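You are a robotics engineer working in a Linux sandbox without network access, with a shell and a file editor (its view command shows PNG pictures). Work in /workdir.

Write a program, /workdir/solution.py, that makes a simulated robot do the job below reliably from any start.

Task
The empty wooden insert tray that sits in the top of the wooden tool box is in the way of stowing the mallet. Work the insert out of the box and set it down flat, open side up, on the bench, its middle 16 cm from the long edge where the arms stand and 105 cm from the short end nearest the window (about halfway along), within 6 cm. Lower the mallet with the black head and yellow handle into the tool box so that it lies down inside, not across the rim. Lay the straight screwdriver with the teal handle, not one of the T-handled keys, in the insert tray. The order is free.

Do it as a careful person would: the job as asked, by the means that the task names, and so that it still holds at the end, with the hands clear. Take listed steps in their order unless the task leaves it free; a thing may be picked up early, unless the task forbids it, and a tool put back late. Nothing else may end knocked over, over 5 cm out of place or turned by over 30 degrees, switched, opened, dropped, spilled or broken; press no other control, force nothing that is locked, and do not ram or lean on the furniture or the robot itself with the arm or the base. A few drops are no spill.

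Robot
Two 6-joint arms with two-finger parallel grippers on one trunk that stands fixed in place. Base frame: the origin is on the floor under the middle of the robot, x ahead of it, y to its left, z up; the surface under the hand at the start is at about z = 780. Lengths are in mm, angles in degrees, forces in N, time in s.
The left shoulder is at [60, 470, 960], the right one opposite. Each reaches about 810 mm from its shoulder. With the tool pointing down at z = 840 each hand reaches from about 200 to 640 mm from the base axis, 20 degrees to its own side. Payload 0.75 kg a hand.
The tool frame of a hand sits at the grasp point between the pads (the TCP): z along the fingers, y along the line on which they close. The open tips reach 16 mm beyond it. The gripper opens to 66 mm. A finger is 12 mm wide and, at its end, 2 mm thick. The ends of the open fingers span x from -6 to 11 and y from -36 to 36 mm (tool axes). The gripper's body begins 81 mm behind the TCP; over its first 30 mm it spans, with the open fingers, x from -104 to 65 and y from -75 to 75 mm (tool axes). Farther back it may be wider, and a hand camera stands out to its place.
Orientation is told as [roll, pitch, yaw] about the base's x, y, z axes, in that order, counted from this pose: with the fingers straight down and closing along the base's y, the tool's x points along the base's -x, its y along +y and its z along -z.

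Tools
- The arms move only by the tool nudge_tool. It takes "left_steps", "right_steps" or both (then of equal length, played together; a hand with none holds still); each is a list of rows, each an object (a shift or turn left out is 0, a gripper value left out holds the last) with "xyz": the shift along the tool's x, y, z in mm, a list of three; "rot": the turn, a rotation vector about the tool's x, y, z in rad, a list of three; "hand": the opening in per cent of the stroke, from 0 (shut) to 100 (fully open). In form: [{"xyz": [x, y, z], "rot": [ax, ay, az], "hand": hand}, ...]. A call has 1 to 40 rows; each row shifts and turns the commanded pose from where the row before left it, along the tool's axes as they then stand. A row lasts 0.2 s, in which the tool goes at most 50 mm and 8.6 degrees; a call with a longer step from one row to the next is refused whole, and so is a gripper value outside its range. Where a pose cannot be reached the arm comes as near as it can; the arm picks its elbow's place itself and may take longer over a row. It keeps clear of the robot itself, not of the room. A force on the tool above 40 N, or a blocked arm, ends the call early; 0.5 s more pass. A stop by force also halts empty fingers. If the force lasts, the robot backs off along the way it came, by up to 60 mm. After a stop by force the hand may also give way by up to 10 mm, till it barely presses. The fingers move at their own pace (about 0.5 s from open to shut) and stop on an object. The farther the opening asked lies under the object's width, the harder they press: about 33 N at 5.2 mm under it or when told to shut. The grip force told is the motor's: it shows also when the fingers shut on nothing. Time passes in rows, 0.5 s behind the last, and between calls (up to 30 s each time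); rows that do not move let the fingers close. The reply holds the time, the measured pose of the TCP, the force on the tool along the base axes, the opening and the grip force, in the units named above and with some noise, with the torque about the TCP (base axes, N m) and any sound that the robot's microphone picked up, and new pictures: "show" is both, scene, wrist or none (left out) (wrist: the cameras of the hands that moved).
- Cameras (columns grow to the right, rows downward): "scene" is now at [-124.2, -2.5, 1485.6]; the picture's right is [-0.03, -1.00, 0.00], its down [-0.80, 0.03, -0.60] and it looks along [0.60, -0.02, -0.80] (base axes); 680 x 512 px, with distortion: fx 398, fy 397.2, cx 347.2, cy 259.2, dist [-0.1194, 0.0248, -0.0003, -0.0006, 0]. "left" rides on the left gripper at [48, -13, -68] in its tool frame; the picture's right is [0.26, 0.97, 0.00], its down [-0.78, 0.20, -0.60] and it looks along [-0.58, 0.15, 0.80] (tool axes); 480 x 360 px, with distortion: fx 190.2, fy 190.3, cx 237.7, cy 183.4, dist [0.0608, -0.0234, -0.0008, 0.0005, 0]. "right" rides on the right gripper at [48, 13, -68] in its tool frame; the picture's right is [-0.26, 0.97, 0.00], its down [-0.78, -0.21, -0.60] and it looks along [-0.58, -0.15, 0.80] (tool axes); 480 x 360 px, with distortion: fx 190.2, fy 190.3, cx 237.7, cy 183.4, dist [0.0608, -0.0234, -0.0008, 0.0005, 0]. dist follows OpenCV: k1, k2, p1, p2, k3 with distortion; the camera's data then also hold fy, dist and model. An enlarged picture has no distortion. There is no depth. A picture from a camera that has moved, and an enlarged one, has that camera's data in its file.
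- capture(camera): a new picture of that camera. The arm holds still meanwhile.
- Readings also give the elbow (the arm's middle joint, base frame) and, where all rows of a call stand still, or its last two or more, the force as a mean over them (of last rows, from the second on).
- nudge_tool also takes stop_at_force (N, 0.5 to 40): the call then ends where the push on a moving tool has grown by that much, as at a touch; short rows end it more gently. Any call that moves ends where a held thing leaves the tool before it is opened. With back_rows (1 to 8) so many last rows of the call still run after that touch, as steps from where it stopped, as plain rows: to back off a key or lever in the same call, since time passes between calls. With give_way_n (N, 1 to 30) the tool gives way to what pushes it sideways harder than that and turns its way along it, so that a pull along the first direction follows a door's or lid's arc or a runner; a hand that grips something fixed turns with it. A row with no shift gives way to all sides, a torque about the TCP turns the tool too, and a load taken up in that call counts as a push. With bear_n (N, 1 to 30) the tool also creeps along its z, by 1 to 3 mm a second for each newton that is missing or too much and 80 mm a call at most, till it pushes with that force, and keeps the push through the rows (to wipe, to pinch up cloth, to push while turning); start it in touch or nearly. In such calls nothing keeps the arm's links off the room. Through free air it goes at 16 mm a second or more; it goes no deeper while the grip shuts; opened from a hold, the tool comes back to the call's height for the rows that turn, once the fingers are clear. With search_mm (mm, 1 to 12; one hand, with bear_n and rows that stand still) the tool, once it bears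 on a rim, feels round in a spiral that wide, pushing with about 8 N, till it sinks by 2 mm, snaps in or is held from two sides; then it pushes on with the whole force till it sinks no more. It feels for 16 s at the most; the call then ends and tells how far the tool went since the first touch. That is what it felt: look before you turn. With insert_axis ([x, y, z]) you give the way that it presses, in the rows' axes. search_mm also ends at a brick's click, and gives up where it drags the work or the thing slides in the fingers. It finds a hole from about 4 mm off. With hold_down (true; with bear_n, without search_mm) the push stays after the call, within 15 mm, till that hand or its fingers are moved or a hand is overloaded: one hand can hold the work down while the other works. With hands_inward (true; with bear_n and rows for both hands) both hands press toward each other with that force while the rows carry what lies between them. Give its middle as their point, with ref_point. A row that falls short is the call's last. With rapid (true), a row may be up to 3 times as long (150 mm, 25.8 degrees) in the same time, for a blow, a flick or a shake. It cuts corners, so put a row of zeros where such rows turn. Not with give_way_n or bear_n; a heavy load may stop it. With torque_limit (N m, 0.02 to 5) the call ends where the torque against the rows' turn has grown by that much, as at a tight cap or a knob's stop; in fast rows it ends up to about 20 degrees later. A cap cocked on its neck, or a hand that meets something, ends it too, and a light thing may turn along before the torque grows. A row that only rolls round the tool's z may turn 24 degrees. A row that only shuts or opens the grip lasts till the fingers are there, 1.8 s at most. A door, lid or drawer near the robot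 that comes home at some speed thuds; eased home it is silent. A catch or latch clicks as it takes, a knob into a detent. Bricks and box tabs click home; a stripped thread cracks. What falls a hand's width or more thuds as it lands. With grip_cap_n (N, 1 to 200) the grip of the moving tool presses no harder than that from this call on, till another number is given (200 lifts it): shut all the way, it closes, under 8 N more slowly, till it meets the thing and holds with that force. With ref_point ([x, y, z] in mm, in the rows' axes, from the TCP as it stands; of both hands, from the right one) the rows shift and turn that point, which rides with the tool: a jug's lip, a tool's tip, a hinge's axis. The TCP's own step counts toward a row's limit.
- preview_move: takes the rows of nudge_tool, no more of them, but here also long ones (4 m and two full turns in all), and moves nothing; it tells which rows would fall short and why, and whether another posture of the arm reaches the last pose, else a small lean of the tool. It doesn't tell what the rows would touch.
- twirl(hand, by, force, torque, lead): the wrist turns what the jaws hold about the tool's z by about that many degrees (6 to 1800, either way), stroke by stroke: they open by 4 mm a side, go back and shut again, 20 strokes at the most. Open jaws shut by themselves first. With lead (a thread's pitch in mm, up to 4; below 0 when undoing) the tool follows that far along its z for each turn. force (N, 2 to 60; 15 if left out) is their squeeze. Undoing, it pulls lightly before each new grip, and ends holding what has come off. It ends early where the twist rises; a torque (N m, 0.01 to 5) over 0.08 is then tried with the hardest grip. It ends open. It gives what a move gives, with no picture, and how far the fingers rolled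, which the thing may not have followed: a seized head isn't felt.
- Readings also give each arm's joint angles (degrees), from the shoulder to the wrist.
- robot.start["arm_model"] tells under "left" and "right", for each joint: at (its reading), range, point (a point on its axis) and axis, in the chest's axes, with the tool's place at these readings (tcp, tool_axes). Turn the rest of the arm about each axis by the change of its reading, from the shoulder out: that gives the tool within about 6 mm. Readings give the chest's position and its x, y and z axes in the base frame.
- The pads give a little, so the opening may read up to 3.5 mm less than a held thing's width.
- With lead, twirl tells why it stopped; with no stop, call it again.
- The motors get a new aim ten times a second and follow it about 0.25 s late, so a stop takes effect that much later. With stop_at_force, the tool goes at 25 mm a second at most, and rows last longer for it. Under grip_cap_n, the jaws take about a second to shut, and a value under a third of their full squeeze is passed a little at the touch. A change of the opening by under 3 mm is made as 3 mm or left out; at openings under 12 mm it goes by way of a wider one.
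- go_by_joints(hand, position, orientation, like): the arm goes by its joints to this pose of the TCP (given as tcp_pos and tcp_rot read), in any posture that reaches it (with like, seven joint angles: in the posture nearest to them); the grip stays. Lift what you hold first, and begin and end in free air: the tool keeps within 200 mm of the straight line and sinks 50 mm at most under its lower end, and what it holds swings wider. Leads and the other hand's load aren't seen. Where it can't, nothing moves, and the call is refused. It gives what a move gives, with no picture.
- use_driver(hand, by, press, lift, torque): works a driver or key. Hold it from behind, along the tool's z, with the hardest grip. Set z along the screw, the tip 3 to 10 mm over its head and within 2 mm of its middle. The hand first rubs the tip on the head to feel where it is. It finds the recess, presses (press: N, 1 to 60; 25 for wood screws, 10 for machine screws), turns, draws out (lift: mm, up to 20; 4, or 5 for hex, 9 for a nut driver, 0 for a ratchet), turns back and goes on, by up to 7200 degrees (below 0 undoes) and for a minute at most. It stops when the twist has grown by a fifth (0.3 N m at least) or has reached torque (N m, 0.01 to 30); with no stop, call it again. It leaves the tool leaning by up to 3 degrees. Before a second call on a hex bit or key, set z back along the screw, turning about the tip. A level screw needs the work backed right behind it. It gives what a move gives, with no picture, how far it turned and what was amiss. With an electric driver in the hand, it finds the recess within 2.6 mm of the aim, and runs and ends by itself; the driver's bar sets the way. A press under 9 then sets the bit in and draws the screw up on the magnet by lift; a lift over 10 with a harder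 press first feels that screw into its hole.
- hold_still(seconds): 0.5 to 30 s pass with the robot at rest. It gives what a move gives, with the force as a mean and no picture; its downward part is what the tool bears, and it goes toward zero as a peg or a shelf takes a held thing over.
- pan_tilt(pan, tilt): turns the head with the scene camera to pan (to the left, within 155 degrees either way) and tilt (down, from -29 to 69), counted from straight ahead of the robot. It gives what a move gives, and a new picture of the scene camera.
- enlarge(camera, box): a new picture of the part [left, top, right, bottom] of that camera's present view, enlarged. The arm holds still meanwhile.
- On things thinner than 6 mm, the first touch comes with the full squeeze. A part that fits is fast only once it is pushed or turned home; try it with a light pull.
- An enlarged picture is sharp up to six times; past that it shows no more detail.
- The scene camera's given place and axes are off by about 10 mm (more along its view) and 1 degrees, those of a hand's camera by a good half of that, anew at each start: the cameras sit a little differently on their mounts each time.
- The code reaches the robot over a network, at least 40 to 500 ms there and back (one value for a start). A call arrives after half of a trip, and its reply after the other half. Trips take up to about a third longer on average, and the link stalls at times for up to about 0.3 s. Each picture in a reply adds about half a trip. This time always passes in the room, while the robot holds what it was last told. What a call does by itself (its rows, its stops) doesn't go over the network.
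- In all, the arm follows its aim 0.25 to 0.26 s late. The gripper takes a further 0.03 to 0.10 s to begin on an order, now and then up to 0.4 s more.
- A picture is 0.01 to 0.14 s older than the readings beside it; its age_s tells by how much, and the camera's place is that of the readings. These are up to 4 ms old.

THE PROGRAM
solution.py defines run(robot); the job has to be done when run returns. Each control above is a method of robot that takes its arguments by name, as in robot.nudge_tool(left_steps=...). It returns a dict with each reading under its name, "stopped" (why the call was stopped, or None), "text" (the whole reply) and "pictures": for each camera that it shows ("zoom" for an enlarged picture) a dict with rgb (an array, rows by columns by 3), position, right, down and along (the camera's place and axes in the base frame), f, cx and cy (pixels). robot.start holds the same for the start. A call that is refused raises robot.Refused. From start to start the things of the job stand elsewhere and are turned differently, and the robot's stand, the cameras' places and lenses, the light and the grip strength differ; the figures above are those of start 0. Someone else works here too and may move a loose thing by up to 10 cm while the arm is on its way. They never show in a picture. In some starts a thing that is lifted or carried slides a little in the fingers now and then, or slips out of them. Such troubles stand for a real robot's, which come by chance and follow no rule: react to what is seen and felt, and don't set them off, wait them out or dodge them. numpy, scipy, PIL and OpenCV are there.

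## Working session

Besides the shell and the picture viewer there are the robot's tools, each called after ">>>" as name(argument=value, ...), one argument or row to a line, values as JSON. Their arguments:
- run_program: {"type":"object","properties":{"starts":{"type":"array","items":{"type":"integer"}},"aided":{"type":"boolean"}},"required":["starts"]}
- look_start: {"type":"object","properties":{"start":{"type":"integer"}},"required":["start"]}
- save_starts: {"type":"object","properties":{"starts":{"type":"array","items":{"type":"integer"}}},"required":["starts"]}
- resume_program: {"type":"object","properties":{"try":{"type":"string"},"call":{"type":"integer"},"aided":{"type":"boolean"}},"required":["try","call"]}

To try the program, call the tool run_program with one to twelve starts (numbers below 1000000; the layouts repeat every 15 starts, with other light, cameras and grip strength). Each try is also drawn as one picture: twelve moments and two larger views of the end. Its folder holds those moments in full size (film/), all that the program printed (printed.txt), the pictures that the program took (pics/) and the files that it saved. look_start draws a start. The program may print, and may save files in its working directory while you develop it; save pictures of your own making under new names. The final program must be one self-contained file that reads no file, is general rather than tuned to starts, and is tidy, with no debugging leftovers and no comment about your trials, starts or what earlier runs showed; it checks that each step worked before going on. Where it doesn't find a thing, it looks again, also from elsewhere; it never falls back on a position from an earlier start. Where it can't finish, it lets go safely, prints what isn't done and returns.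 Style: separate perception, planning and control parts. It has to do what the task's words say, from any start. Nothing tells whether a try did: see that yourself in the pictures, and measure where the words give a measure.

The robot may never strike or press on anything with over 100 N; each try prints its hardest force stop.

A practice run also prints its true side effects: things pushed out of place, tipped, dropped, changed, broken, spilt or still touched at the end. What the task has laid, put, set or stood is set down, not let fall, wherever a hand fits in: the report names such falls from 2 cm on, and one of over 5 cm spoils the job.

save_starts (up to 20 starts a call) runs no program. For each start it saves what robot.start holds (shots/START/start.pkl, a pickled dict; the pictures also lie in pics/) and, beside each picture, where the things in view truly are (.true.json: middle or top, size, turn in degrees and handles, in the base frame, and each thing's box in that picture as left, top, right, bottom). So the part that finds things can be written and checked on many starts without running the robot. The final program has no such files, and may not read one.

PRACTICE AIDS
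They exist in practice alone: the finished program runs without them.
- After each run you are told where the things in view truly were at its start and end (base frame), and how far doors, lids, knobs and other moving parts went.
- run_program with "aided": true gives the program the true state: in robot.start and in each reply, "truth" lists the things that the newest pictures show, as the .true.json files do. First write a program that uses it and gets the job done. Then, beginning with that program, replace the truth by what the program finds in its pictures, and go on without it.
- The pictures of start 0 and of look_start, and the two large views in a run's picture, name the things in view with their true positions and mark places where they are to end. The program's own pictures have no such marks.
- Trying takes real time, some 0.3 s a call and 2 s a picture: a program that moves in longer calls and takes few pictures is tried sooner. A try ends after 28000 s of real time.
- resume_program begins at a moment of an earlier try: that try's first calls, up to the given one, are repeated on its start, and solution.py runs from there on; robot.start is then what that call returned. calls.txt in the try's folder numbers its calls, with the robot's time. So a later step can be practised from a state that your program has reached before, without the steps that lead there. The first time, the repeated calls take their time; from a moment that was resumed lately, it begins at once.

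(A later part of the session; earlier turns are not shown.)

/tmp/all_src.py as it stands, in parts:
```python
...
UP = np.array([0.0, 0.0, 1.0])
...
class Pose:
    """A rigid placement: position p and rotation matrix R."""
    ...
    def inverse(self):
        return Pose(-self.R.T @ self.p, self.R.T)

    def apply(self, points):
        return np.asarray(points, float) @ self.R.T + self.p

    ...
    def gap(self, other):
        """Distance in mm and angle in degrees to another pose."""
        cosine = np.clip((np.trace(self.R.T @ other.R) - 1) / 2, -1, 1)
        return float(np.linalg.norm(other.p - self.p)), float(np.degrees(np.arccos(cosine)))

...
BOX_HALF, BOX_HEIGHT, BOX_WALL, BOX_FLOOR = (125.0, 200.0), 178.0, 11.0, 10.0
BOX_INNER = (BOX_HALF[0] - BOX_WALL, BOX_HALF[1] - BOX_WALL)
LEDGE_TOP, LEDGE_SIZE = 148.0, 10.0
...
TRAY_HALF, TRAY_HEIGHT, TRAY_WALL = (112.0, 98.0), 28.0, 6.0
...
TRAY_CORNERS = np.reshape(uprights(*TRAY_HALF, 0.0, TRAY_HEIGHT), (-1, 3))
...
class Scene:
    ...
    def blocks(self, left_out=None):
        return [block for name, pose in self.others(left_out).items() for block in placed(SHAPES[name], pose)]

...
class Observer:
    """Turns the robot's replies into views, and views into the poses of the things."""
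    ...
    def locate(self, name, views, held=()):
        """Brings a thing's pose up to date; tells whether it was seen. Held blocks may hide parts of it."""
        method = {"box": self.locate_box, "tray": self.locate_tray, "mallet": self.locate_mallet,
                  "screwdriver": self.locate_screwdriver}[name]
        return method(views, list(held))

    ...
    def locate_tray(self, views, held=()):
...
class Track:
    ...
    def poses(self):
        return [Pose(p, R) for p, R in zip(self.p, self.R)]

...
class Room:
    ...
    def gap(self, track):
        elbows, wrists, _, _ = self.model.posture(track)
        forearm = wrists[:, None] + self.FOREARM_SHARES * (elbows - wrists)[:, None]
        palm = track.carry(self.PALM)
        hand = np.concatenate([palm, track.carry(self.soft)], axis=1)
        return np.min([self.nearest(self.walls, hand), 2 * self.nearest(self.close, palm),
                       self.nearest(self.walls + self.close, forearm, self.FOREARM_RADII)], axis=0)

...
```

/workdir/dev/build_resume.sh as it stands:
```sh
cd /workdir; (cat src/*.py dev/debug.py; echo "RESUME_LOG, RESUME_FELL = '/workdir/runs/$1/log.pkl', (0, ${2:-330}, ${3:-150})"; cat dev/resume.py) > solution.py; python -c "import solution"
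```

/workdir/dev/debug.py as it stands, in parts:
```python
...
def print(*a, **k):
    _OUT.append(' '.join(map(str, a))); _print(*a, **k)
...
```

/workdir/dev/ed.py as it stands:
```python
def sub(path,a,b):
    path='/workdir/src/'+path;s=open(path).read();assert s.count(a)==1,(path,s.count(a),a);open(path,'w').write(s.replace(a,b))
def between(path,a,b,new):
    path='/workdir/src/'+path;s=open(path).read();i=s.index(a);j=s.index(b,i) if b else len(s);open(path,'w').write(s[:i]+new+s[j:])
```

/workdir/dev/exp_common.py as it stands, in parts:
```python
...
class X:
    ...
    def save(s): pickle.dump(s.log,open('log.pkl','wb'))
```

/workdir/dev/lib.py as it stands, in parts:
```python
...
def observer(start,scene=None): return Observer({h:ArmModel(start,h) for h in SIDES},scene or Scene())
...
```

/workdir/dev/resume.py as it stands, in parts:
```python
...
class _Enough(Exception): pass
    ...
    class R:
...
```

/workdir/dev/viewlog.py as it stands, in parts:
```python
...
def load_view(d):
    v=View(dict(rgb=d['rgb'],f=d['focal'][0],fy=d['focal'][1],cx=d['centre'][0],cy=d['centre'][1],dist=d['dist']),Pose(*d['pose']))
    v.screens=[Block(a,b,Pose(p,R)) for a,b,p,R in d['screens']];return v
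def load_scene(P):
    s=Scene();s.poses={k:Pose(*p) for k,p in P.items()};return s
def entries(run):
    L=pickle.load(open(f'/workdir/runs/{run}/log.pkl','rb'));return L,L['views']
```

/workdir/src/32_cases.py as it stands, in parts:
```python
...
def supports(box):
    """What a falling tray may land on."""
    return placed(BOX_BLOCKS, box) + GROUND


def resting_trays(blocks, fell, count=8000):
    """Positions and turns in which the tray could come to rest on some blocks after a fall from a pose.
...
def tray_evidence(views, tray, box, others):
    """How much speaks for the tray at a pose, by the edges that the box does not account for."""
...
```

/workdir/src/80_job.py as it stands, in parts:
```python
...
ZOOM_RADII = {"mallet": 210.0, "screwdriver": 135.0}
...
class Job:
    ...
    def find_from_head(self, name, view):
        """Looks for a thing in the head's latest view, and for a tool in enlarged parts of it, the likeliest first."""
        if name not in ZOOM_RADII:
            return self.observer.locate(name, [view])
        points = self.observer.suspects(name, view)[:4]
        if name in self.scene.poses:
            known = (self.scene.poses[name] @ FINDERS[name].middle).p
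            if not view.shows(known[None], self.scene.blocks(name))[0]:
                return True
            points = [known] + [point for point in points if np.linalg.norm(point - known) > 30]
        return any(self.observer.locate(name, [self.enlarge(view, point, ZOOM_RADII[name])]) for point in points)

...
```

View /workdir/runs/053_start127/film.png

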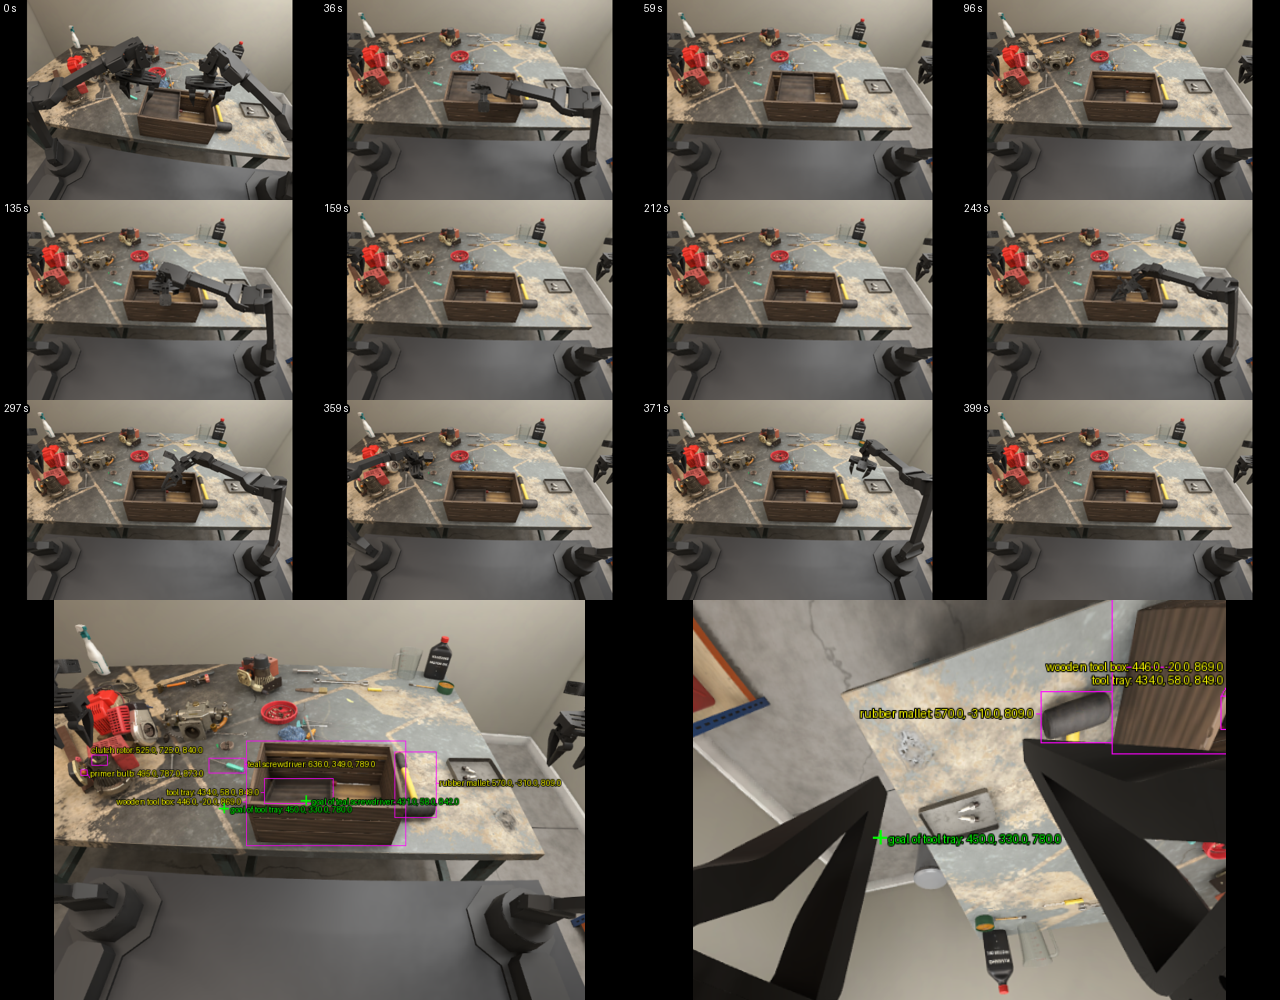

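```bash
cd /workdir; cat src/32_cases.py; sed -n 90,244p src/30_camera.py
```

```text
# ----------------------------------------------------------------------------
# Perception: the bench, the box and the tray
# ----------------------------------------------------------------------------

BOX, TRAY = Joinery(BOX_EDGES, 40, BOX_BLOCKS), Joinery(TRAY_EDGES, 30, TRAY_BLOCKS)
BENCH = Joinery(BENCH_SIDES + BENCH_ENDS, 50, BENCH_BLOCKS)
INSIDE_PIECES = edge_pieces(BOX_INSIDE_EDGES, 25)
GROUND = [BENCH_BLOCK, STAND_BLOCKS[0]]
WORK_MIDDLE, WORK_RADIUS = np.array([450.0, 0.0]), 620.0


def find_rectangles(views, z, half, blocks, middle, radius, yaws, step, count):
    """The likeliest places (x, y, yaw) of a level rectangle whose middle is within radius of the given one."""
    n = int((radius + np.hypot(*half)) / step) + 2
    ticks = np.arange(-n, n + 1) * step
    points = np.dstack([*np.meshgrid(middle[0] + ticks, middle[1] + ticks), np.full((len(ticks),) * 2, z)])
    tensor, cover = np.zeros(points.shape, np.float32), np.zeros(points.shape[:2], np.float32)
    for view in views:
        q = view.pose.local(points)
        uv = view.pixels(q)
        seen = cv2.erode(view.within(view.sight(blocks), q, uv).astype(np.float32), np.ones((3, 3), np.uint8))
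        flat = view.sample(view.shade, uv)
        gx, gy = (cv2.Sobel(flat, cv2.CV_32F, *order, scale=0.125) for order in ((1, 0), (0, 1)))
        tensor += np.dstack([(gx * gx).mean(-1), (gx * gy).mean(-1), (gy * gy).mean(-1)]) * seen[..., None]
        cover += seen
    tensor /= np.maximum(cover, 1)[..., None]
    hx, hy = (int(round(h / step)) for h in half)
    found = []
    for yaw in yaws:
        c, s = np.cos(np.radians(yaw)), np.sin(np.radians(yaw))
        across_x, across_y = (tensor @ np.float32(w) for w in ((c * c, 2 * c * s, s * s), (s * s, -2 * c * s, c * c)))
        lean = (across_x - across_y) / (across_x + across_y + 0.04 ** 2)
        lean = cv2.warpAffine(lean, cv2.getRotationMatrix2D((n, n), float(yaw), 1), lean.shape)
        ends = cv2.dilate(cv2.boxFilter(lean, -1, (1, 2 * hy + 1), normalize=False), np.ones((1, 3), np.uint8))
        sides = cv2.dilate(cv2.boxFilter(-lean, -1, (2 * hx + 1, 1), normalize=False), np.ones((3, 1), np.uint8))
        score = sum(np.roll(ends, k * hx, 1) + np.roll(sides, k * hy, 0) for k in (-1, 1))
        score[np.hypot(*np.meshgrid(ticks, ticks)) > radius] = -np.inf
        for _ in range(count):
            row, column = np.unravel_index(score.argmax(), score.shape)
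            found.append((score[row, column], *(middle + turn(UP, yaw)[:2, :2] @ ticks[[column, row]]), yaw))
            score[max(row - 2, 0):row + 3, max(column - 2, 0):column + 3] = -np.inf
    best = []
    for _, x, y, yaw in sorted(found, reverse=True):
        if all(np.hypot(x - u, y - v) > 2.5 * step or abs(wrap(yaw - w, 180)) > 6 for u, v, w in best):
            best.append((x, y, yaw))
    return best[:count]


def edge_clarity(views, edges, pose, others):
    """From 0 to 1, how clearly some edges show, and how much of them."""
    shown = [(view, pose.apply(visible_pieces(view, edge_pieces(edges, 50), pose, others))) for view in views]
    found = [edge_support(view, pieces) for view, pieces in shown if len(pieces)]
    return sum(map(np.sum, found)) / (sum(map(len, found)) + 8)


def find_bench(views, box, others):
    """The bench's frame, given that its near edge runs between the robot's stand and the box."""
    half = np.array(BENCH_SIZE) / 2
    middle = np.array([half[0] + box.p[0] - BOX_HALF[0], 0.0])
    fits = []
    for x, y, yaw in find_rectangles(views, BENCH_Z, half, others, middle, 600.0, np.arange(-8, 8.1, 1), 8.0, 12):
        corner = Pose.flat(x, y, BENCH_Z, yaw) @ Pose((*-half, 0))
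        if corner.local((STAND_FRONT, 0, 0))[0] < 50 and corner.local(box.p)[0] > BOX_HALF[0] - 40:
            pose, _ = fit_shape(views, BENCH, others, corner, (10, 10, 0, 0, 0, 0.7))
            sides, ends = (edge_clarity(views, edges, pose, others) for edges in (BENCH_SIDES, BENCH_ENDS))
            fits.append((pose, np.sqrt(sides * ends)))
    return best_fit(fits, 0.4)


def box_guesses(views):
    rim = np.array(BOX_HALF) - BOX_WALL / 2
    found = find_rectangles(views, BENCH_Z + BOX_HEIGHT, rim, [], WORK_MIDDLE, WORK_RADIUS, np.arange(-90, 90, 3), 6.0, 6)
    return [Pose.flat(x, y, BENCH_Z, yaw) for x, y, yaw in found]


def tray_guesses(views, others):
    rim = np.array(TRAY_HALF) - TRAY_WALL / 2
    found = find_rectangles(views, BENCH_Z + TRAY_HEIGHT, rim, others, WORK_MIDDLE, WORK_RADIUS, np.arange(-90, 90, 4), 5.0, 8)
    return [Pose.flat(x, y, BENCH_Z, yaw) for x, y, yaw in found]


def seated_tray(box, along):
    return box @ Pose((0, along, LEDGE_TOP))


def find_seated_tray(views, box):
    """Slides the tray along the ledges to where it best explains what shows inside the box; None if it is empty."""
    travel = BOX_INNER[1] - TRAY_HALF[1]
    options = [seated_tray(box, along) for along in np.linspace(-travel, travel, 61)] + [None]
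    ends = TRAY.pieces[np.abs(TRAY.pieces[:, 0, 1] - TRAY.pieces[:, -1, 1]) < 1]
    walls = placed(BOX_BLOCKS, box)

    def evidence(tray):
        blocks = walls + (placed(TRAY_BLOCKS, tray) if tray else [])
        total = 0.0
        for view, (pose, pieces) in itertools.product(views, [(box, INSIDE_PIECES)] + ([(tray, ends)] if tray else [])):
            seen = visible_pieces(view, pieces, pose, blocks)
            total += (edge_support(view, pose.apply(seen)) - 0.45).sum() if len(seen) else 0.0
        return total

    return max(options, key=evidence)


def supports(box):
    """What a falling tray may land on."""
    return placed(BOX_BLOCKS, box) + GROUND


def resting_trays(blocks, fell, count=8000):
    """Positions and turns in which the tray could come to rest on some blocks after a fall from a pose.

    Each is let down at a chance place and leant till it lies as low as it can there.
    """
    rng = np.random.default_rng(0)
    spread = rng.choice([0.15, 0.5, 1.0], (count, 1))
    positions = fell.p + rng.normal(0, (50, 55, 0), (count, 3)) * spread ** [1, 0.5, 1]
    spins = Rotation.from_rotvec((np.radians(fell.yaw) + rng.normal(0, 0.2, (count, 1)) * spread) * UP)
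    leans = rng.uniform(-1.7, 1.7, (count, 1)) * rng.choice([0, 1], (count, 1)) * (1, 0, 0)
    hull = np.concatenate([edge_pieces(outline(*TRAY_HALF, 0), 42).reshape(-1, 3), TRAY_CORNERS])
    ticks, sky = np.arange(-400, 401, 2.0), BENCH_Z + BOX_HEIGHT + 10
    grid = np.dstack([*np.meshgrid(fell.p[0] + ticks, fell.p[1] + ticks, indexing="ij"), np.full((len(ticks),) * 2, sky)])
    tops = sky - first_entry(blocks, grid, -UP)

    def let_down(leans):
        turns = (Rotation.from_rotvec(leans) * spins).as_matrix()
        points = hull @ turns.transpose(0, 2, 1) + positions[:, None]
        x, y = np.clip((points - grid[0, 0])[..., :2] / 2 + 0.5, 0, len(ticks) - 1).astype(int).transpose(2, 0, 1)
        return (tops[x, y] - points[..., 2]).max(axis=1) + TRAY_HEIGHT / 3 * turns[:, 2, 2], turns

    lowest = let_down(leans)[0]
    for index, step in enumerate(np.geomspace(0.1, 0.01, 50)):
        rocked = leans + np.outer(rng.normal(0, step, count), np.eye(3)[index % 2])
        heights = let_down(rocked)[0]
        leans, lowest = np.where((heights < lowest)[:, None], rocked, leans), np.minimum(heights, lowest)
    turns = let_down(leans)[1]
    return positions + np.outer(lowest - TRAY_HEIGHT / 3 * turns[:, 2, 2], UP), turns


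def unexplained(view, box):
    """A mask of the pixels that do not lie on an edge of the empty box."""
    mask = np.ones(view.rgb.shape[:2], np.float32)
    lines = view.project(box.apply(visible_pieces(view, BOX.pieces, box, placed(BOX_BLOCKS, box))))
    return cv2.polylines(mask, list(lines.round().astype(np.int32)), False, 0.0, 3)


def fallen_tray_guesses(views, box, others, fell, count=14):
    """Different poses whose edges show best, of a tray that fell from a pose."""
    positions, turns = resting_trays(supports(box), fell)
    ends, scores = TRAY.pieces[::2, 2:5:2].reshape(-1, 3), 0.0
    for view in views:
        gx, gy = (cv2.Sobel(view.shade, cv2.CV_32F, *order, scale=0.125) for order in ((1, 0), (0, 1)))
        tensor = np.dstack([(gx * gx).mean(-1), (gx * gy).mean(-1), (gy * gy).mean(-1)])
        mask = unexplained(view, box)
        tensor = cv2.GaussianBlur(tensor * mask[..., None], (0, 0), 3.5 * view.focal[0] / max(view.pose.gap(fell)[0], 200.0))
        q = view.pose.local(ends @ turns.transpose(0, 2, 1) + positions[:, None])
        uv = view.pixels(q)
        (tx, ty), uv, q = unit(uv[:, 1::2] - uv[:, ::2] + 1e-6).transpose(2, 0, 1), uv[:, ::2], q[:, ::2]
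        xx, xy, yy = view.sample(tensor, uv).transpose(2, 0, 1)
        lean = ((ty * ty - tx * tx) * (xx - yy) - 4 * tx * ty * xy) / (xx + yy + 0.025 ** 2)
        eyes = (view.pose.p - positions)[:, None] @ turns
        seen = first_entry([block.grown(-0.4) for block in TRAY_BLOCKS], eyes, ends[::2] - eyes) >= 1
        scores = scores + ((lean - 0.25) * seen * view.within(view.sight(others), q, uv)).sum(axis=1)
    guesses = []
    for index in np.argsort(-scores)[:400]:
        pose = Pose(positions[index], turns[index])
        if len(guesses) < count and all(pose.gap(other) @ np.array([1, 2]) > 28 for other in guesses):
            guesses.append(pose)
    return guesses


def tray_evidence(views, tray, box, others):
    """How much speaks for the tray at a pose, by the edges that the box does not account for."""
    if min(block.distance(tray.apply(TRAY.pieces)).min() for block in supports(box)) < -8:
        return -np.inf
    shown = [(view, tray.apply(TRAY.shown(view, tray, others))) for view in views]
    return sum((edge_support(view, pieces) - GOOD_FIT) @ view.sample(unexplained(view, box), view.project(pieces)).mean(axis=1)
               for view, pieces in shown if len(pieces))


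def find_fallen_tray(views, box, others, fell, level_poses, known):
    """The best of some level poses and of all in which the tray may lie aslant, or None; known is its former pose, or None."""
    options = [(pose, tray_evidence(views, pose, box, others) + 3) for pose in level_poses]
    for guess in fallen_tray_guesses(views, box, others, fell) + ([known] if known else []):
        pose, _ = fit_shape(views, TRAY, others, guess, (8, 6, 5, 3, 3, 2.5))
        options.append((pose, tray_evidence(views, pose, box, others) - 0.2 * sum(guess.gap(pose))))
    return best_fit(options, 4.0)


        out = cv2.remap(image, flat[..., 0], flat[..., 1], cv2.INTER_LINEAR, borderMode=cv2.BORDER_REPLICATE)
        return out.reshape(uv.shape[:-1] + image.shape[2:])


def edge_pieces(edges, length):
    """Cuts edges into pieces, each given by seven points along it."""
    pieces = []
    for a, b in np.array(edges, float):
        count = max(1, round(np.linalg.norm(b - a) / length))
        shares = (np.arange(count)[:, None] + PIECE_SHARES) / count
        pieces.append(a + shares[..., None] * (b - a))
    return np.concatenate(pieces)


def edge_candidates(view, uv, normals, reach, keep=7):
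    """Offsets and strengths of the colour steps that run parallel to each projected piece."""
    offsets = np.arange(-reach, reach + 0.25, 0.5)
    strips = view.sample(view.shade, uv[:, :, None] + offsets[:, None] * normals[:, None, None])
    slopes = np.gradient(strips, 0.5, axis=2)
    profile = np.linalg.norm(np.median(slopes, axis=1), axis=-1) / np.sqrt(3)
    inner = profile[:, 1:-1]
    peaks = np.where((inner >= profile[:, :-2]) & (inner > profile[:, 2:]), inner, 0.0)
    best = np.argsort(-peaks, axis=1)[:, :keep]
    left, top, right = (np.take_along_axis(profile, best + i, 1) for i in range(3))
    place = offsets[best + 1] + 0.25 * (left - right) / np.minimum(left - 2 * top + right, -1e-9)
    height = np.take_along_axis(peaks, best, 1)
    return np.where(height > 0, place, 1e3), height ** 2 / (height ** 2 + 0.035 ** 2)


def piece_normals(uv):
    return unit(uv[:, -1] - uv[:, 0]) @ np.array([[0, 1.0], [-1, 0]])


def edge_support(view, pieces):
    """From 0 to 1, how clear an edge lies right on each piece."""
    uv = view.project(pieces)
    place, strength = edge_candidates(view, uv, piece_normals(uv), 4, 3)
    return (strength * np.exp(-0.5 * (place / 1.2) ** 2)).max(axis=1)


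def fit_edges(measures, sigma, starts=150):
    """Finds the parameters, zero beforehand give or take sigma, that lay model edges onto picture edges.

    measures holds (view, locate) pairs; locate(parameters) gives the visible pieces in the camera's frame.
    Returns the parameters, the share of the pieces that found an edge, and the parameters' covariance.
    """
    sigma = np.asarray(sigma, float)
    size = len(sigma)
    rng = np.random.default_rng(0)
    best = np.zeros(size)
    for widths, count in zip(CATCH_WIDTHS, (starts, starts // 4, 1)):
        parts = []
        for view, locate in measures:
            uv = view.pixels(locate(best * sigma))
            normals = piece_normals(uv)
            moved = [view.pixels(locate((best + 0.02 * e) * sigma)[:, 3]) - uv[:, 3] for e in np.eye(size)]
            slope = np.einsum("kmi,mi->mk", np.array(moved), normals) / 0.02
            spread = np.median(np.linalg.norm(slope, axis=1))
            reach = int(np.clip(3 * spread + 5, 8, 70)) if count == starts else 10
            parts.append((slope, *edge_candidates(view, uv, normals, reach, 12)))
        slope, place, strength = (np.concatenate(part) for part in zip(*parts))
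        scatter = 1.0 if count == starts else min(1.0, 3.0 / np.median(np.linalg.norm(slope, axis=1)))
        steps = rng.normal(size=(count, size)) * scatter
        steps[0] = 0
        for width in widths:
            miss = place - (steps @ slope.T)[..., None]
            pull = strength * np.exp(-0.5 * (miss / width) ** 2)
            pick = pull.argmax(axis=2)[..., None]
            support = np.take_along_axis(pull, pick, 2)[..., 0]
            weight = support / max(width, 1.0) ** 2
            normal = np.einsum("nm,mi,mj->nij", weight, slope, slope, optimize=True) + np.eye(size)
            right = (weight * np.take_along_axis(miss, pick, 2)[..., 0]) @ slope - (best + steps)
            steps = steps + np.linalg.solve(normal, right[..., None])[..., 0]
        winner = np.argmax(support.sum(axis=1) - 0.25 * ((best + steps) ** 2).sum(axis=1))
        best = best + steps[winner]
    return best * sigma, float(support[winner].mean()), np.linalg.inv(normal[winner]) * np.outer(sigma, sigma)


def visible_pieces(view, pieces, pose, blocks):
    """The pieces of a thing's edges that show in a view; blocks are what may hide them."""
    points = pose.apply(pieces)
    uv = view.project(points)
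    seen = view.shows(points, [block.grown(-0.4) for block in blocks]).all(axis=1)
    return pieces[seen & (np.linalg.norm(uv[:, -1] - uv[:, 0], axis=1) > 4)]


class Joinery:
    """The edges of a thing that is made of blocks."""

    def __init__(self, edges, length, blocks):
        self.pieces, self.blocks = edge_pieces(edges, length), blocks

    def shown(self, view, pose, others):
        return visible_pieces(view, self.pieces, pose, others + placed(self.blocks, pose))


class Turnery:
    """The outline of a thing that is made of turned parts."""

    PIECE_PIXELS = 14

    def __init__(self, parts):
        self.parts = parts

    @staticmethod
    def outline(part, camera, step):
        """A part's outline as a camera sees it, in pieces that each span the angle step (rad)."""
        q = camera.local(part.mesh)
        q = q[(q[:, 2] > 15) & (np.abs(q[:, :2]).max(axis=1) < 2.5 * q[:, 2])]
        if len(q) < 3:
            return np.zeros((0, 7, 3))
        flat = np.c_[q[:, :2], np.ones(len(q))] / q[:, 2:]
        ring = cv2.convexHull(flat[:, :2].astype(np.float32), returnPoints=False)[:, 0]
        ring = flat[np.r_[ring, ring[0]]]
        along = np.r_[0, np.cumsum(np.linalg.norm(np.diff(ring[:, :2], axis=0), axis=1))]
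        count = max(6, int(along[-1] / step))
        at = (np.arange(count)[:, None] + PIECE_SHARES) * along[-1] / count
        u, v, w = (np.interp(at, along, column) for column in ring.T)
        return camera.apply(np.stack([u / w, v / w, 1 / w], axis=-1))

    def shown(self, view, pose, others):
        camera = pose.inverse() @ view.pose
        pieces = np.concatenate([self.outline(part, camera, self.PIECE_PIXELS / view.focal[0]) for part in self.parts])
        pieces = visible_pieces(view, pieces, pose, others)
        for part in self.parts:
            pieces = pieces[~part.hides(camera.p, pieces[:, ::3].reshape(-1, 3)).reshape(-1, 3).any(axis=1)]
        return pieces


def fit_shape(views, shape, others, guess, sigma, pivot=None, starts=150):
    """Fits a thing's edges; sigma tells how far it may be shifted and turned about the pivot, else its own frame.

    Returns the pose and the share of the edges that were found, which is None if too little is in sight.
    """
    sigma = np.array(sigma, float)
    free = np.eye(6)[sigma > 0]
    pivot, score = pivot or guess, None
    offset = pivot.inverse() @ guess
    for scale in (1.0, 0.35, 0.15):
        shown = [(view, offset.apply(shape.shown(view, pivot @ offset, others))) for view in views]
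        if sum(len(seen) for _, seen in shown) < 10:
            return pivot @ offset, None
        measures = [(view, lambda x, frame=view.pose.inverse() @ pivot, p=seen: (frame @ Pose.small(x @ free)).apply(p))
                    for view, seen in shown if len(seen)]
        x, score, _ = fit_edges(measures, sigma[sigma > 0] * scale, starts)
        pivot = pivot @ Pose.small(x @ free)
    return pivot @ offset, score


def best_fit(fits, least=GOOD_FIT):
    """The pose of the best of some fits, if it is good."""
    pose, score = max(fits, key=lambda fit: fit[1] or 0.0, default=(None, None))
    return pose if score and score > least else None
```

```bash
cd /workdir; cat dev/viewlog.py; cat dev/mont.py; python - <<'EOF'
from PIL import Image
import glob
fs=['090_right','100_left','120_right','159_right','171_right','156_right']
ims=[Image.open(f'/workdir/runs/053_start127/pics/{f}.png').convert('RGB') for f in fs]
W=Image.new('RGB',(1440,720))
for i,im in enumerate(ims): W.paste(im,((i%3)*480,(i//3)*360))
W.save('/workdir/view/m.png')
EOF
```

```text
from lib import *
def load_view(d):
    v=View(dict(rgb=d['rgb'],f=d['focal'][0],fy=d['focal'][1],cx=d['centre'][0],cy=d['centre'][1],dist=d['dist']),Pose(*d['pose']))
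    v.screens=[Block(a,b,Pose(p,R)) for a,b,p,R in d['screens']];return v
def load_scene(P):
    s=Scene();s.poses={k:Pose(*p) for k,p in P.items()};return s
def entries(run):
    L=pickle.load(open(f'/workdir/runs/{run}/log.pkl','rb'));return L,L['views']
import sys,cv2,numpy as np
def mont(ims,cols,out,labels=None):
    h=max(i.shape[0] for i in ims);w=max(i.shape[1] for i in ims)
    rows=(len(ims)+cols-1)//cols
    M=np.zeros((rows*h,cols*w,3),np.uint8)
    for k,i in enumerate(ims):
        i=i.copy()
        if i.ndim==2:i=cv2.cvtColor(i,cv2.COLOR_GRAY2BGR)
        if labels: cv2.putText(i,str(labels[k]),(5,18),0,0.55,(0,255,255),2)
        M[k//cols*h:k//cols*h+i.shape[0],k%cols*w:k%cols*w+i.shape[1]]=i
    cv2.imwrite(out,M)
if __name__=='__main__':
    out=sys.argv[1];cols=int(sys.argv[2]);fs=sys.argv[3:]
    mont([cv2.imread(f) for f in fs],cols,out,[f[-24:] for f in fs])
```

View /workdir/view/m.png

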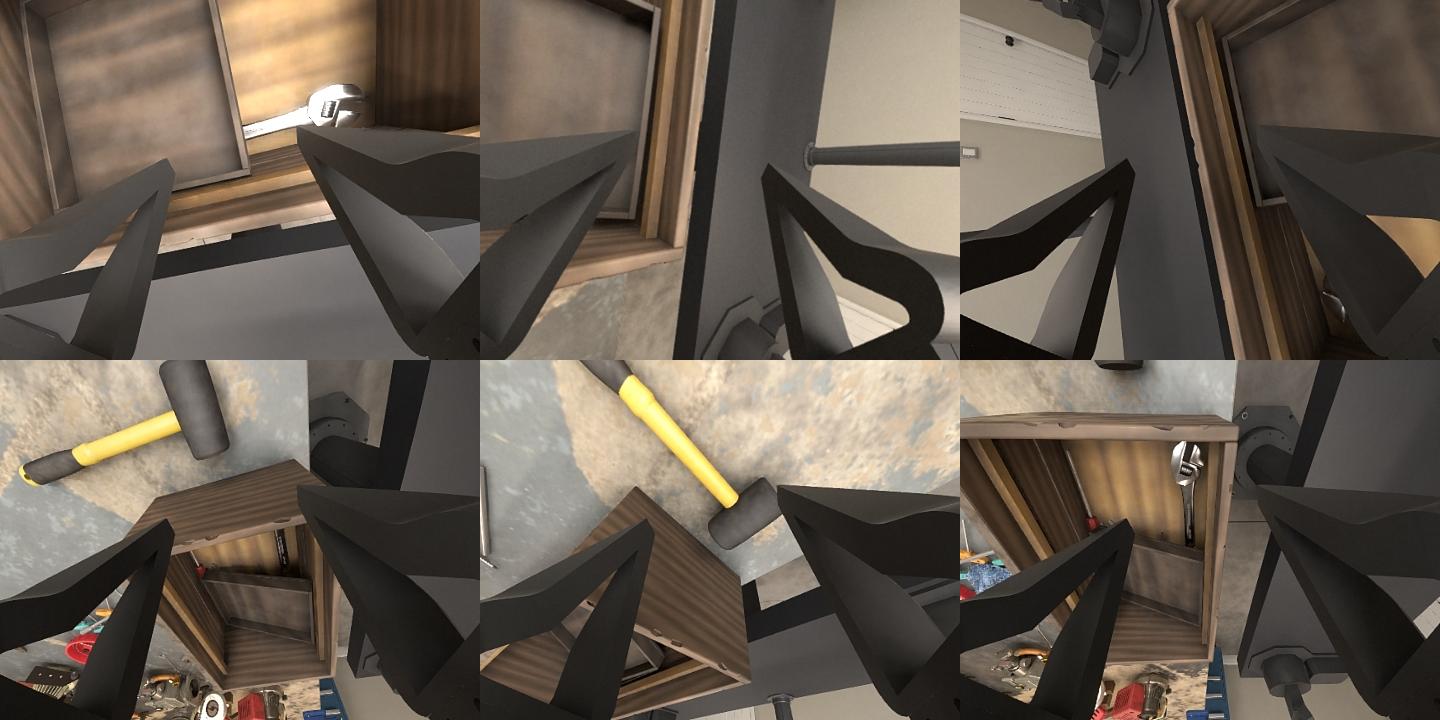

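```bash
cd /workdir; cat dev/debug.py | cut -c1-260; cat dev/lib.py
```

```text
# ---- development only
import pickle, time as _time, functools, traceback
np.set_printoptions(precision=1, suppress=True, linewidth=200)
Pose.__repr__ = lambda self: f"{np.round(self.p, 1).tolist()} {np.round(Rotation.from_matrix(self.R).as_euler('xyz', degrees=True), 1).tolist()}"
_LOG = []
_OUT = []
_print = print
def print(*a, **k):
    _OUT.append(' '.join(map(str, a))); _print(*a, **k)
_TRUTH = {}
def _desc(tool):
    z = tool.R[:, 2]
    return f"{tool.p} x{heading(tool.R[:,0]):.0f} t{np.degrees(np.arccos(np.clip(-z[2],-1,1))):.0f}>{heading(-z):.0f}"
def _true(name):
    t = _TRUTH.get({'box': 'wooden tool box', 'tray': 'tool tray', 'mallet': 'rubber mallet', 'screwdriver': 'teal screwdriver'}[name])
    if not t: return None
    c = np.array(t['centre'], float)
    if name == 'box': return c - (7, 0, 89), t['yaw'] + 90, t['tilt']
    if name == 'tray': return c - (0, 0, 14), t['yaw'] + 90, t['tilt']
    if name == 'mallet': return c + direction(t['yaw']) * 130.5, t['yaw'] + 180, t['tilt']
    return c - direction(t['yaw']) * 42.5, t['yaw'], t['tilt']
def _err(name, pose):
    t = _true(name)
    if t is not None and name == 'mallet':
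        c = np.array(_TRUTH['rubber mallet']['centre'], float)
        return f" ERRmid {pose.apply((130.5, 0, 0)) - c + (0, 0, 6.8)} {wrap(pose.yaw - t[1]):.1f} truetilt {t[2]}"
    return '' if t is None else f" ERR {pose.p - t[0]} {wrap(pose.yaw - t[1]):.1f} truetilt {t[2]}"
def _wrap(cls, name, after):
    f = getattr(cls, name)
    @functools.wraps(f)
    def g(self, *a, **k):
        t0 = _time.process_time(); r = f(self, *a, **k); dt = _time.process_time() - t0
        m = after(self, r, *a, **k)
        if m: _OUT.append(' '.join((f"[{len(_LOG)}] {m}" + (f" ({dt:.0f}s)" if dt > 2 else '')).split()))
        return r
    setattr(cls, name, g)
def _call(self, r, control, **k):
    _LOG.append((control, k, r))
    for t in r.get('truth', []) or []:
        if 'centre' in t: _TRUTH[t['name']] = t
    if r.get('stopped'): return 'STOP ' + r['stopped'][:110].replace('stopped in ', '').replace('the force on the tool ', '').replace('by as much as was asked; the commanded pose now', '')
_wrap(Link, 'call', _call)
def _armstate(a, t): 
    return f"{a.side[0]} {_desc(t)} off {a.tool.p - t.p} {a.tool.gap(t)[1]:.1f} lead {a.aim.p - a.read.p} F {np.round(a.link.reply[a.side + '_force'])} w {a.opening}"
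_wrap(Arm, 'move', lambda s, r, poses, *a, **k: f"move{len(poses)} " + _armstate(s, poses[-1]))
_wrap(Arm, 'feel', lambda s, r, t, *a, **k: f"feel {r:.1f} " + _armstate(s, t))
_wrap(Arm, 'set_jaws', lambda s, r, o: f"jaws {o} -> {s.opening} F {np.round(s.link.reply[s.side + '_force'])} grip {s.link.reply[s.side + '_grasp_force']} dz {s.model.offset[2]:.1f}" if o == 0 else None)
_wrap(Observer, 'locate', lambda s, r, name, v, *a: f"locate {name} {r} " + (f"{s.scene.poses[name].p} {s.scene.poses[name].yaw:.1f}" + _err(name, s.scene.poses[name]) if name in s.scene.poses else '') if name != 'box' or not r or len(_LOG) < 18 else None)
_wrap(Observer, 'locate_by_hand', lambda s, r, name, side, reply: f"byhand {name} {r} {s.models[side].offset} {Pose(R=s.models[side].twist).six()[3:]} " + (f"{s.scene.poses[name].p} {s.scene.poses[name].yaw:.1f}" + _err(name, s.scene.poses[name]) if name in s.
_wrap(Observer, 'calibrate_hand', lambda s, r, side, *a, **k: f"hand {side[0]} {s.models[side].offset} {Pose(R=s.models[side].twist).six()[3:]}" if r else None)
_wrap(Observer, 'calibrate', lambda s, r, *a: f"calibrate {r} {s.head_error.six()}")
_wrap(Observer, 'held_tray', lambda s, r, v, tool, held: f"held tray {(held.inverse() @ r).six()} tilt {(tool @ r).tilt:.1f}" + _err('tray', tool @ r))
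_wrap(Observer, 'held_tool', lambda s, r, name, v, tool, held: f"held {name} {r[0].inverse().p} d {(held.inverse() @ r[0]).six()[3:]} hand {(tool.inverse() @ r[1]).six()} tilt {(r[1] @ r[0]).tilt:.1f}" + _err(name, r[1] @ r[0]))
_wrap(Arm, 'touch_down', lambda s, r: f"touch {s.tool.p} F {np.round(s.link.reply[s.side + '_force'])}")
_wrap(Planner, 'best_pick', lambda s, r, e, *a, **k: f"pick {s.model.side[0]} {e.name}_{'pick' if e.places else 'pull'} {r[1]:.2f} {_desc(r[0].tool)}" if r[0] else None)
_wrap(Planner, 'route', lambda s, r, a, b, o, name=None, held=None: f"route {name} {[np.round(p.p).astype(int).tolist() for p in r] if r else r}" if name else None)
_wrap(Planner, 'viewpoint', lambda s, r, *a: f"viewpoint {s.model.side[0]} {r[1]:.0f}")
_wrap(Job, 'survey', lambda s, r: f"bench {s.scene.bench} goal {s.scene.tray_goal}")
_VIEWS = []
def _snap(self, name):
    f = getattr(Observer, name)
    def g(self, thing, views, *a):
        _VIEWS.append((len(_LOG), name, thing, [dict(rgb=v.rgb, pose=(v.pose.p, v.pose.R), focal=v.focal, centre=v.centre, dist=v.dist, screens=[(b.low, b.high, b.frame.p, b.frame.R) for b in v.screens]) for v in views],
                       {k: (p.p, p.R) for k, p in self.scene.poses.items()}, [(x.p, x.R) if isinstance(x, Pose) else [(b.low, b.high, b.frame.p, b.frame.R) for b in x] for x in a], {k: _true(k) for k in SHAPES}))
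        return f(self, thing, views, *a)
    setattr(Observer, name, g)
_snap(None, 'locate'); _snap(None, 'held_tool')
_fit_mallet = Observer.fit_mallet
def _fm(self, views, held, sigma, pivot=None):
    if pivot: _VIEWS.append((len(_LOG), 'locate', 'mallet', [dict(rgb=v.rgb, pose=(v.pose.p, v.pose.R), focal=v.focal, centre=v.centre, dist=v.dist, screens=[(b.low, b.high, b.frame.p, b.frame.R) for b in v.screens]) for v in views], {k: (p.p, p.R) for k, p in
    return _fit_mallet(self, views, held, sigma, pivot)
Observer.fit_mallet = _fm
_run = run
def run(robot):
    _LOG.clear(); _OUT.clear(); _VIEWS.clear(); _TRUTH.clear()
    try: _run(robot)
    except Exception: traceback.print_exc(file=__import__('sys').stdout)
    finally:
        pickle.dump(dict(start=robot.start, log=_LOG, views=_VIEWS), open('log.pkl', 'wb')); open('dbg.txt', 'w').write('\n'.join(_OUT) + '\n')
import glob,pickle,sys,json
sys.path.insert(0,'/workdir/dev')
from mont import mont
_src=''.join(open(f).read() for f in sorted(glob.glob('/workdir/src/*.py')))
open('/tmp/all_src.py','w').write(_src)
exec(compile(_src,'/tmp/all_src.py','exec'))
np.set_printoptions(precision=1,suppress=True,linewidth=200)
BOX_PIECES,TRAY_PIECES=BOX.pieces,TRAY.pieces
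def bgr(a): return np.ascontiguousarray(a[...,::-1])
def draw(view,sets,scale=1,gain=1.0):
    im=cv2.resize(bgr(np.clip(view.rgb*gain,0,255).astype(np.uint8)),None,fx=scale,fy=scale,interpolation=cv2.INTER_CUBIC)
    for pts,col in sets:
        for u,v in (view.project(np.reshape(pts,(-1,3)))+0.5)*scale-0.5:
            if abs(u)<5000 and abs(v)<5000: cv2.circle(im,(int(round(u)),int(round(v))),0 if scale<2 else 1,col,-1)
    return im
def truth_of(things,T=None):
    T={} if T is None else T
    for t in things:
        if 'centre' in t or t['name']=='stone workbench':T[t['name']]=t
    return T
def shot_truth(i):
    T={}
    for c in ['scene','left','right']: truth_of(json.load(open(f'/workdir/shots/{i}/pics/000_{c}.true.json'))['things'],T)
    return T
def true_scene(T):
    s=Scene();b=T['wooden tool box'];t=T['tool tray']
    s.poses['box']=Pose.flat(*b['centre'][:2],780,b['yaw']+90)@Pose((-7,0,0));s.poses['tray']=Pose.flat(*t['centre'][:2],t['centre'][2]-14,t['yaw']+90)
    if 'rubber mallet' in T:
        m=T['rubber mallet'];c=np.array(m['centre'])+direction(m['yaw'])*130.5;s.poses['mallet']=lying_mallet(c[0],c[1],m['yaw']+180,m['foot_top_z'][0])
    if 'teal screwdriver' in T:
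        m=T['teal screwdriver'];c=np.array(m['centre'])-direction(m['yaw'])*42.5;s.poses['screwdriver']=lying_driver(c[0],c[1],m['yaw'],m['foot_top_z'][0])
    w=T['stone workbench']['top'];s.bench=Pose.flat(w[0]-610,w[1]-1060,780,0)
    return s
def desc(tool):
    z=tool.R[:,2];return f"{tool.p} xyaw {heading(tool.R[:,0]):.0f} tilt {np.degrees(np.arccos(-z[2])):.0f} to {heading(-z):.0f}"
def observer(start,scene=None): return Observer({h:ArmModel(start,h) for h in SIDES},scene or Scene())
def raw_view(rep,start,c): return observer(start).view(rep,c)
def true_view(rep,start,c,s):
    v=raw_view(rep,start,c);org=read_pose(rep,c) if c!='scene' else v.pose;rel=org.inverse()@v.pose
    pieces=np.concatenate([s.poses['box'].apply(BOX_PIECES),s.poses['tray'].apply(TRAY_PIECES)])
    vis=visible_pieces(v,pieces,Pose(),placed(BOX_BLOCKS,s.poses['box'])+placed(TRAY_BLOCKS,s.poses['tray']))
    if len(vis)<15: return None
    x,sc,cov=fit_edges([(v,lambda x:(org@Pose.small(x)@rel).local(vis))],[8,8,8,3,3,3] if c!='scene' else [10,10,20,1,1,1],400)
    v.pose=org@Pose.small(x)@rel;v.x=x
    return v if sc>.55 else None
```

```bash
cd /workdir; cat > /tmp/e.py <<'EOF'
import sys; sys.path.insert(0,'dev')
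from ed import *
sub('32_cases.py', '''def unexplained(view, box):''', '''def sunk_trays(box, count=6000):
    """Positions and turns in which the tray could lean under the box's ledges, on its floor or on what lies there."""
    leans, across, along, rise = np.random.default_rng(0).uniform((-45, 0, -1, 0), (45, 1, 1, 1), (count, 4)).T
    turns = Rotation.from_rotvec(np.outer(leans, (0, 1, 0)), degrees=True).as_matrix()
    x, _, z = (TRAY_CORNERS @ turns.transpose(0, 2, 1)).T
    positions = np.c_[across * (2 * BOX_INNER[0] - np.ptp(x, axis=0)) - BOX_INNER[0] - x.min(axis=0),
                      along * (BOX_INNER[1] - TRAY_HALF[1]), BOX_FLOOR + (LEDGE_TOP - TRAY_HEIGHT) * rise ** 4 - z.min(axis=0)]
    return box.apply(positions), box.R @ turns


def unexplained(view, box):''')
sub('32_cases.py', '''    positions, turns = resting_trays(supports(box), fell)
''', '''    families = [resting_trays(supports(box), fell)] + ([sunk_trays(box)] if box.gap(fell)[0] < 330 else [])
    positions, turns = map(np.concatenate, zip(*families))
''')
EOF
python /tmp/e.py; cat > dev/t107.py <<'EOF'
from viewlog import *
from multiprocessing import Pool
import os,time
def cases(run,first):
    L,V=entries(run)
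    return [(run,e) for e in V if e[1]=='locate' and e[2]=='tray' and e[0]>=first]
def one(a):
    run,(n,_,_,views,P,extra,truth)=a
    s=load_scene(P);s.poses.pop('tray',None);views=[load_view(v) for v in views]
    s.fallen['tray']=s.poses['box']@Pose((0,50,206))
    o=Observer({},s);t0=time.process_time();ok=o.locate_tray(views)
    if not ok: return f'{run} {n} v{len(views)} none'
    t=s.poses['box'].inverse()@s.poses['tray'];ev=tray_evidence(views,s.poses['tray'],s.poses['box'],s.blocks('tray'))
    return f"{run} {n} v{len(views)} mid {t.apply(14*UP)} lean {np.degrees(np.arcsin(t.R[0,2])):.0f} tilt {t.tilt:.0f} ev {ev:.1f} {time.process_time()-t0:.0f}s"
if __name__=='__main__':
    C=cases('053_start127',14)+cases('052_start4006',14)[:11]+cases('023_start127',51)+cases('024_start135',56)+cases('050_start4006',57)
    print(os.cpu_count())
    for l in Pool(os.cpu_count()).imap(one,C): print(l,flush=True)
EOF
cd dev; timeout 570 python t107.py
```

```text
Traceback (most recent call last):
  File "/workdir/dev/t107.py", line 16, in <module>
    C=cases('053_start127',14)+cases('052_start4006',14)[:11]+cases('023_start127',51)+cases('024_start135',56)+cases('050_start4006',57)
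                                                                                                                ~~~~~^^^^^^^^^^^^^^^^^^^^
  File "/workdir/dev/t107.py", line 5, in cases
    L,V=entries(run)
        ~~~~~~~^^^^^
  File "/workdir/dev/viewlog.py", line 8, in entries
    L=pickle.load(open(f'/workdir/runs/{run}/log.pkl','rb'));return L,L['views']
                  ~~~~^^^^^^^^^^^^^^^^^^^^^^^^^^^^^^^^^^^^^
FileNotFoundError: [Errno 2] No such file or directory: '/workdir/runs/050_start4006/log.pkl'
```

```bash
cd /workdir/dev; sed -i "s/+cases('050_start4006',57)//" t107.py; timeout 570 python t107.py
```

```text
2
053_start127 14 v1 mid [ 12.8  53.2 114.2] lean 46 tilt 46 ev 11.3 7s
053_start127 20 v2 mid [-5.3 82.1 64.6] lean 22 tilt 22 ev 15.0 8s
053_start127 22 v1 mid [ 12.2  52.9 114.7] lean 46 tilt 46 ev 10.9 7s
053_start127 28 v2 mid [-1.2 80.1 64.4] lean 21 tilt 21 ev 14.4 8s
053_start127 30 v1 mid [ 12.4  52.7 114.5] lean 46 tilt 46 ev 11.5 6s
053_start127 36 v2 mid [-4.8 81.2 66.4] lean 22 tilt 22 ev 14.4 7s
053_start127 38 v1 mid [ 12.9  53.  114. ] lean 46 tilt 46 ev 11.4 6s
053_start127 44 v2 mid [  9.9  49.2 117. ] lean 46 tilt 46 ev 14.0 8s
053_start127 56 v1 mid [ 14.4  52.8 113.3] lean 46 tilt 46 ev 12.0 6s
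053_start127 62 v2 mid [ 0.2 77.4 66.1] lean 23 tilt 23 ev 13.0 8s
053_start127 64 v1 mid [ 11.9  53.3 115.9] lean 46 tilt 46 ev 11.7 6s
053_start127 69 v2 none
053_start127 71 v1 mid [ 11.9  53.3 115.8] lean 46 tilt 46 ev 11.4 7s
053_start127 77 v2 mid [-8.6 84.7 71.2] lean 21 tilt 21 ev 17.6 9s
053_start127 80 v2 mid [-5.3 77.5 72.1] lean 22 tilt 22 ev 26.8 12s
053_start127 92 v2 mid [-3.7 77.2 69.9] lean 22 tilt 22 ev 16.1 7s
052_start4006 14 v1 mid [-13.4  69.   93.8] lean -45 tilt 45 ev 8.6 7s
052_start4006 26 v2 mid [-14.2  66.5  94.3] lean -40 tilt 41 ev 9.0 8s
052_start4006 28 v1 mid [  0.6  74.3 162. ] lean 0 tilt 0 ev 2.5 6s
052_start4006 33 v2 mid [-8.2 67.6 95.1] lean -37 tilt 37 ev 9.7 8s
052_start4006 36 v2 mid [-11.4  68.1  97.6] lean -39 tilt 39 ev 8.9 8s
052_start4006 57 v1 mid [ -3.8   9.4 100.3] lean -29 tilt 29 ev 6.2 6s
052_start4006 62 v2 mid [-0.9  9.2 97.4] lean -31 tilt 31 ev 9.5 8s
052_start4006 64 v2 mid [-3.   8.6 87.6] lean -39 tilt 39 ev 9.3 8s
052_start4006 75 v1 mid [-5.7  9.6 91.1] lean -40 tilt 40 ev 7.3 6s
052_start4006 79 v2 mid [ 7.   8.2 90.1] lean -33 tilt 33 ev 8.2 8s
052_start4006 105 v2 mid [  7.9 350.   14. ] lean 0 tilt 0 ev 7.4 8s
023_start127 51 v1 mid [ 24.   23.6 102.9] lean 46 tilt 46 ev 9.1 6s
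023_start127 56 v2 mid [ 4.7 83.7 61.8] lean 22 tilt 22 ev 11.3 8s
023_start127 60 v2 mid [-2.  77.7 65.1] lean 22 tilt 22 ev 11.0 6s
023_start127 65 v2 mid [-6.9 83.9 81.1] lean 26 tilt 26 ev 15.7 7s
023_start127 77 v2 mid [-6.2 83.2 80.9] lean 27 tilt 27 ev 14.4 7s
024_start135 56 v1 mid [-2.4 66.7 70.5] lean 24 tilt 24 ev 13.8 6s
024_start135 59 v2 mid [-6.2 67.3 73. ] lean 24 tilt 24 ev 26.7 12s
024_start135 63 v2 mid [-4.5 67.4 70.3] lean 23 tilt 23 ev 28.3 10s
```

```bash
cd /workdir; cat > /tmp/e.py <<'EOF'
import sys; sys.path.insert(0,'dev')
from ed import *
sub('80_job.py', '''        """Looks for a thing in the head's latest view, and for a tool in enlarged parts of it, the likeliest first."""
        if name not in ZOOM_RADII:
            return self.observer.locate(name, [view])
''', '''        """Looks for a thing in the head's latest view, and for a tool in enlarged parts of it, the likeliest first.

        The box's wall hides too much of a tray that has fallen into it for the head to be sure of that.
        """
        if name not in ZOOM_RADII:
            return self.observer.locate(name, [view]) and not (name in self.scene.fallen and self.scene.tray_at_box)
''')
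EOF
python /tmp/e.py; sh dev/build_resume.sh 023_start127 50 206
```

```text
(no output)
```

>>> resume_program(
  try="023_start127",
  call=51,
)

```text
start 127: the program ran to its end; ended at 556 s after 177 calls; force stops 7, the hardest at 40 N; side effects: none; picture: runs/054_start127/film.png
truly, at the start (base frame, mm): tool tray middle [440.0, 69.0, 942.0], turned -90.0 degrees; stone workbench top [900.0, 340.0, 780.0], turned -90.0 degrees; rubber mallet middle [570.0, -310.0, 809.0], turned -177.0 degrees; wooden tool box middle [447.0, -20.0, 869.0], turned -90.0 degrees; teal screwdriver middle [636.0, 349.0, 789.0], turned 68.0 degrees; tool tray top [440.0, 69.0, 934.0], turned -90.0 degrees; long T-handle hex key middle [424.0, 50.0, 795.0], turned -96.0 degrees; 13 mm spanner middle [494.0, 34.0, 794.0], turned -78.0 degrees; long red screwdriver middle [535.0, -78.0, 800.0], turned -91.0 degrees
truly, at the end (base frame, mm): tool tray middle [411.0, 7.0, 818.0], turned -84.0 degrees; stone workbench top [900.0, 340.0, 780.0], turned -90.0 degrees; rubber mallet middle [570.0, -310.0, 809.0], turned -177.0 degrees; wooden tool box middle [420.0, 7.0, 869.0], turned -84.0 degrees; teal screwdriver middle [403.0, 1.0, 818.0], turned 50.0 degrees; spark plug middle [608.0, -559.0, 791.0], turned -78.0 degrees; spark plug middle [647.0, -568.0, 790.0], turned -107.0 degrees; steel parts tray middle [640.0, -590.0, 791.0], turned -86.0 degrees; long red screwdriver middle [522.0, -40.0, 800.0], turned -83.0 degrees; primer bulb middle [495.0, 787.0, 873.0], slid to -0.0 (shut 0.0, open 6.0); clutch rotor middle [525.0, 725.0, 840.0], turned to -0.0 degrees (shut 0.0, open 360.0)
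truly, parts that move: primer bulb slides from 0 (shut) to 6 (open) mm: -0 at the start, -0 to -0 on the way, -0 at the end; clutch rotor turns from 0 (shut) to 360 (open) degrees: -0 at the start, -0 to -0 on the way, -0 at the end; clutch drum turns from 0 (shut) to 360 (open) degrees: 0 at the start, 0 to 0 on the way, 0 at the end
Going on with the tray: the left arm stopped: stopped in row 4 (left hand): the force on the tool passed its limit at 40 N (the readings are from after the stop); the commanded pose is now the measured one.
Going on with the tray: the left arm stopped: stopped in row 3 (left hand): the force on the tool passed its limit at 40 N (the readings are from after the stop); the commanded pose is now the measured one.
Going on with the tray: the left arm stopped: stopped in row 4 (left hand): the force on the tool passed its limit at 40 N (the readings are from after the stop); the commanded pose is now the measured one.
Going on with the tray: the left arm stopped: stopped in row 4 (left hand): the force on the tool passed its limit at 40 N (the readings are from after the stop); the commanded pose is now the measured one.
Going on with the tray: the left arm stopped: stopped in row 4 (left hand): the force on the tool passed its limit at 40 N (the readings are from after the stop); the commanded pose is now the measured one.
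Going on with the tray: the left arm stopped: stopped in row 4 (left hand): the force on the tool passed its limit at 40 N (the readings are from after the stop); the commanded pose is now the measured one.
Trying again: the tray could not be carried to its place in this grip.
Not done: practice ended early.
```

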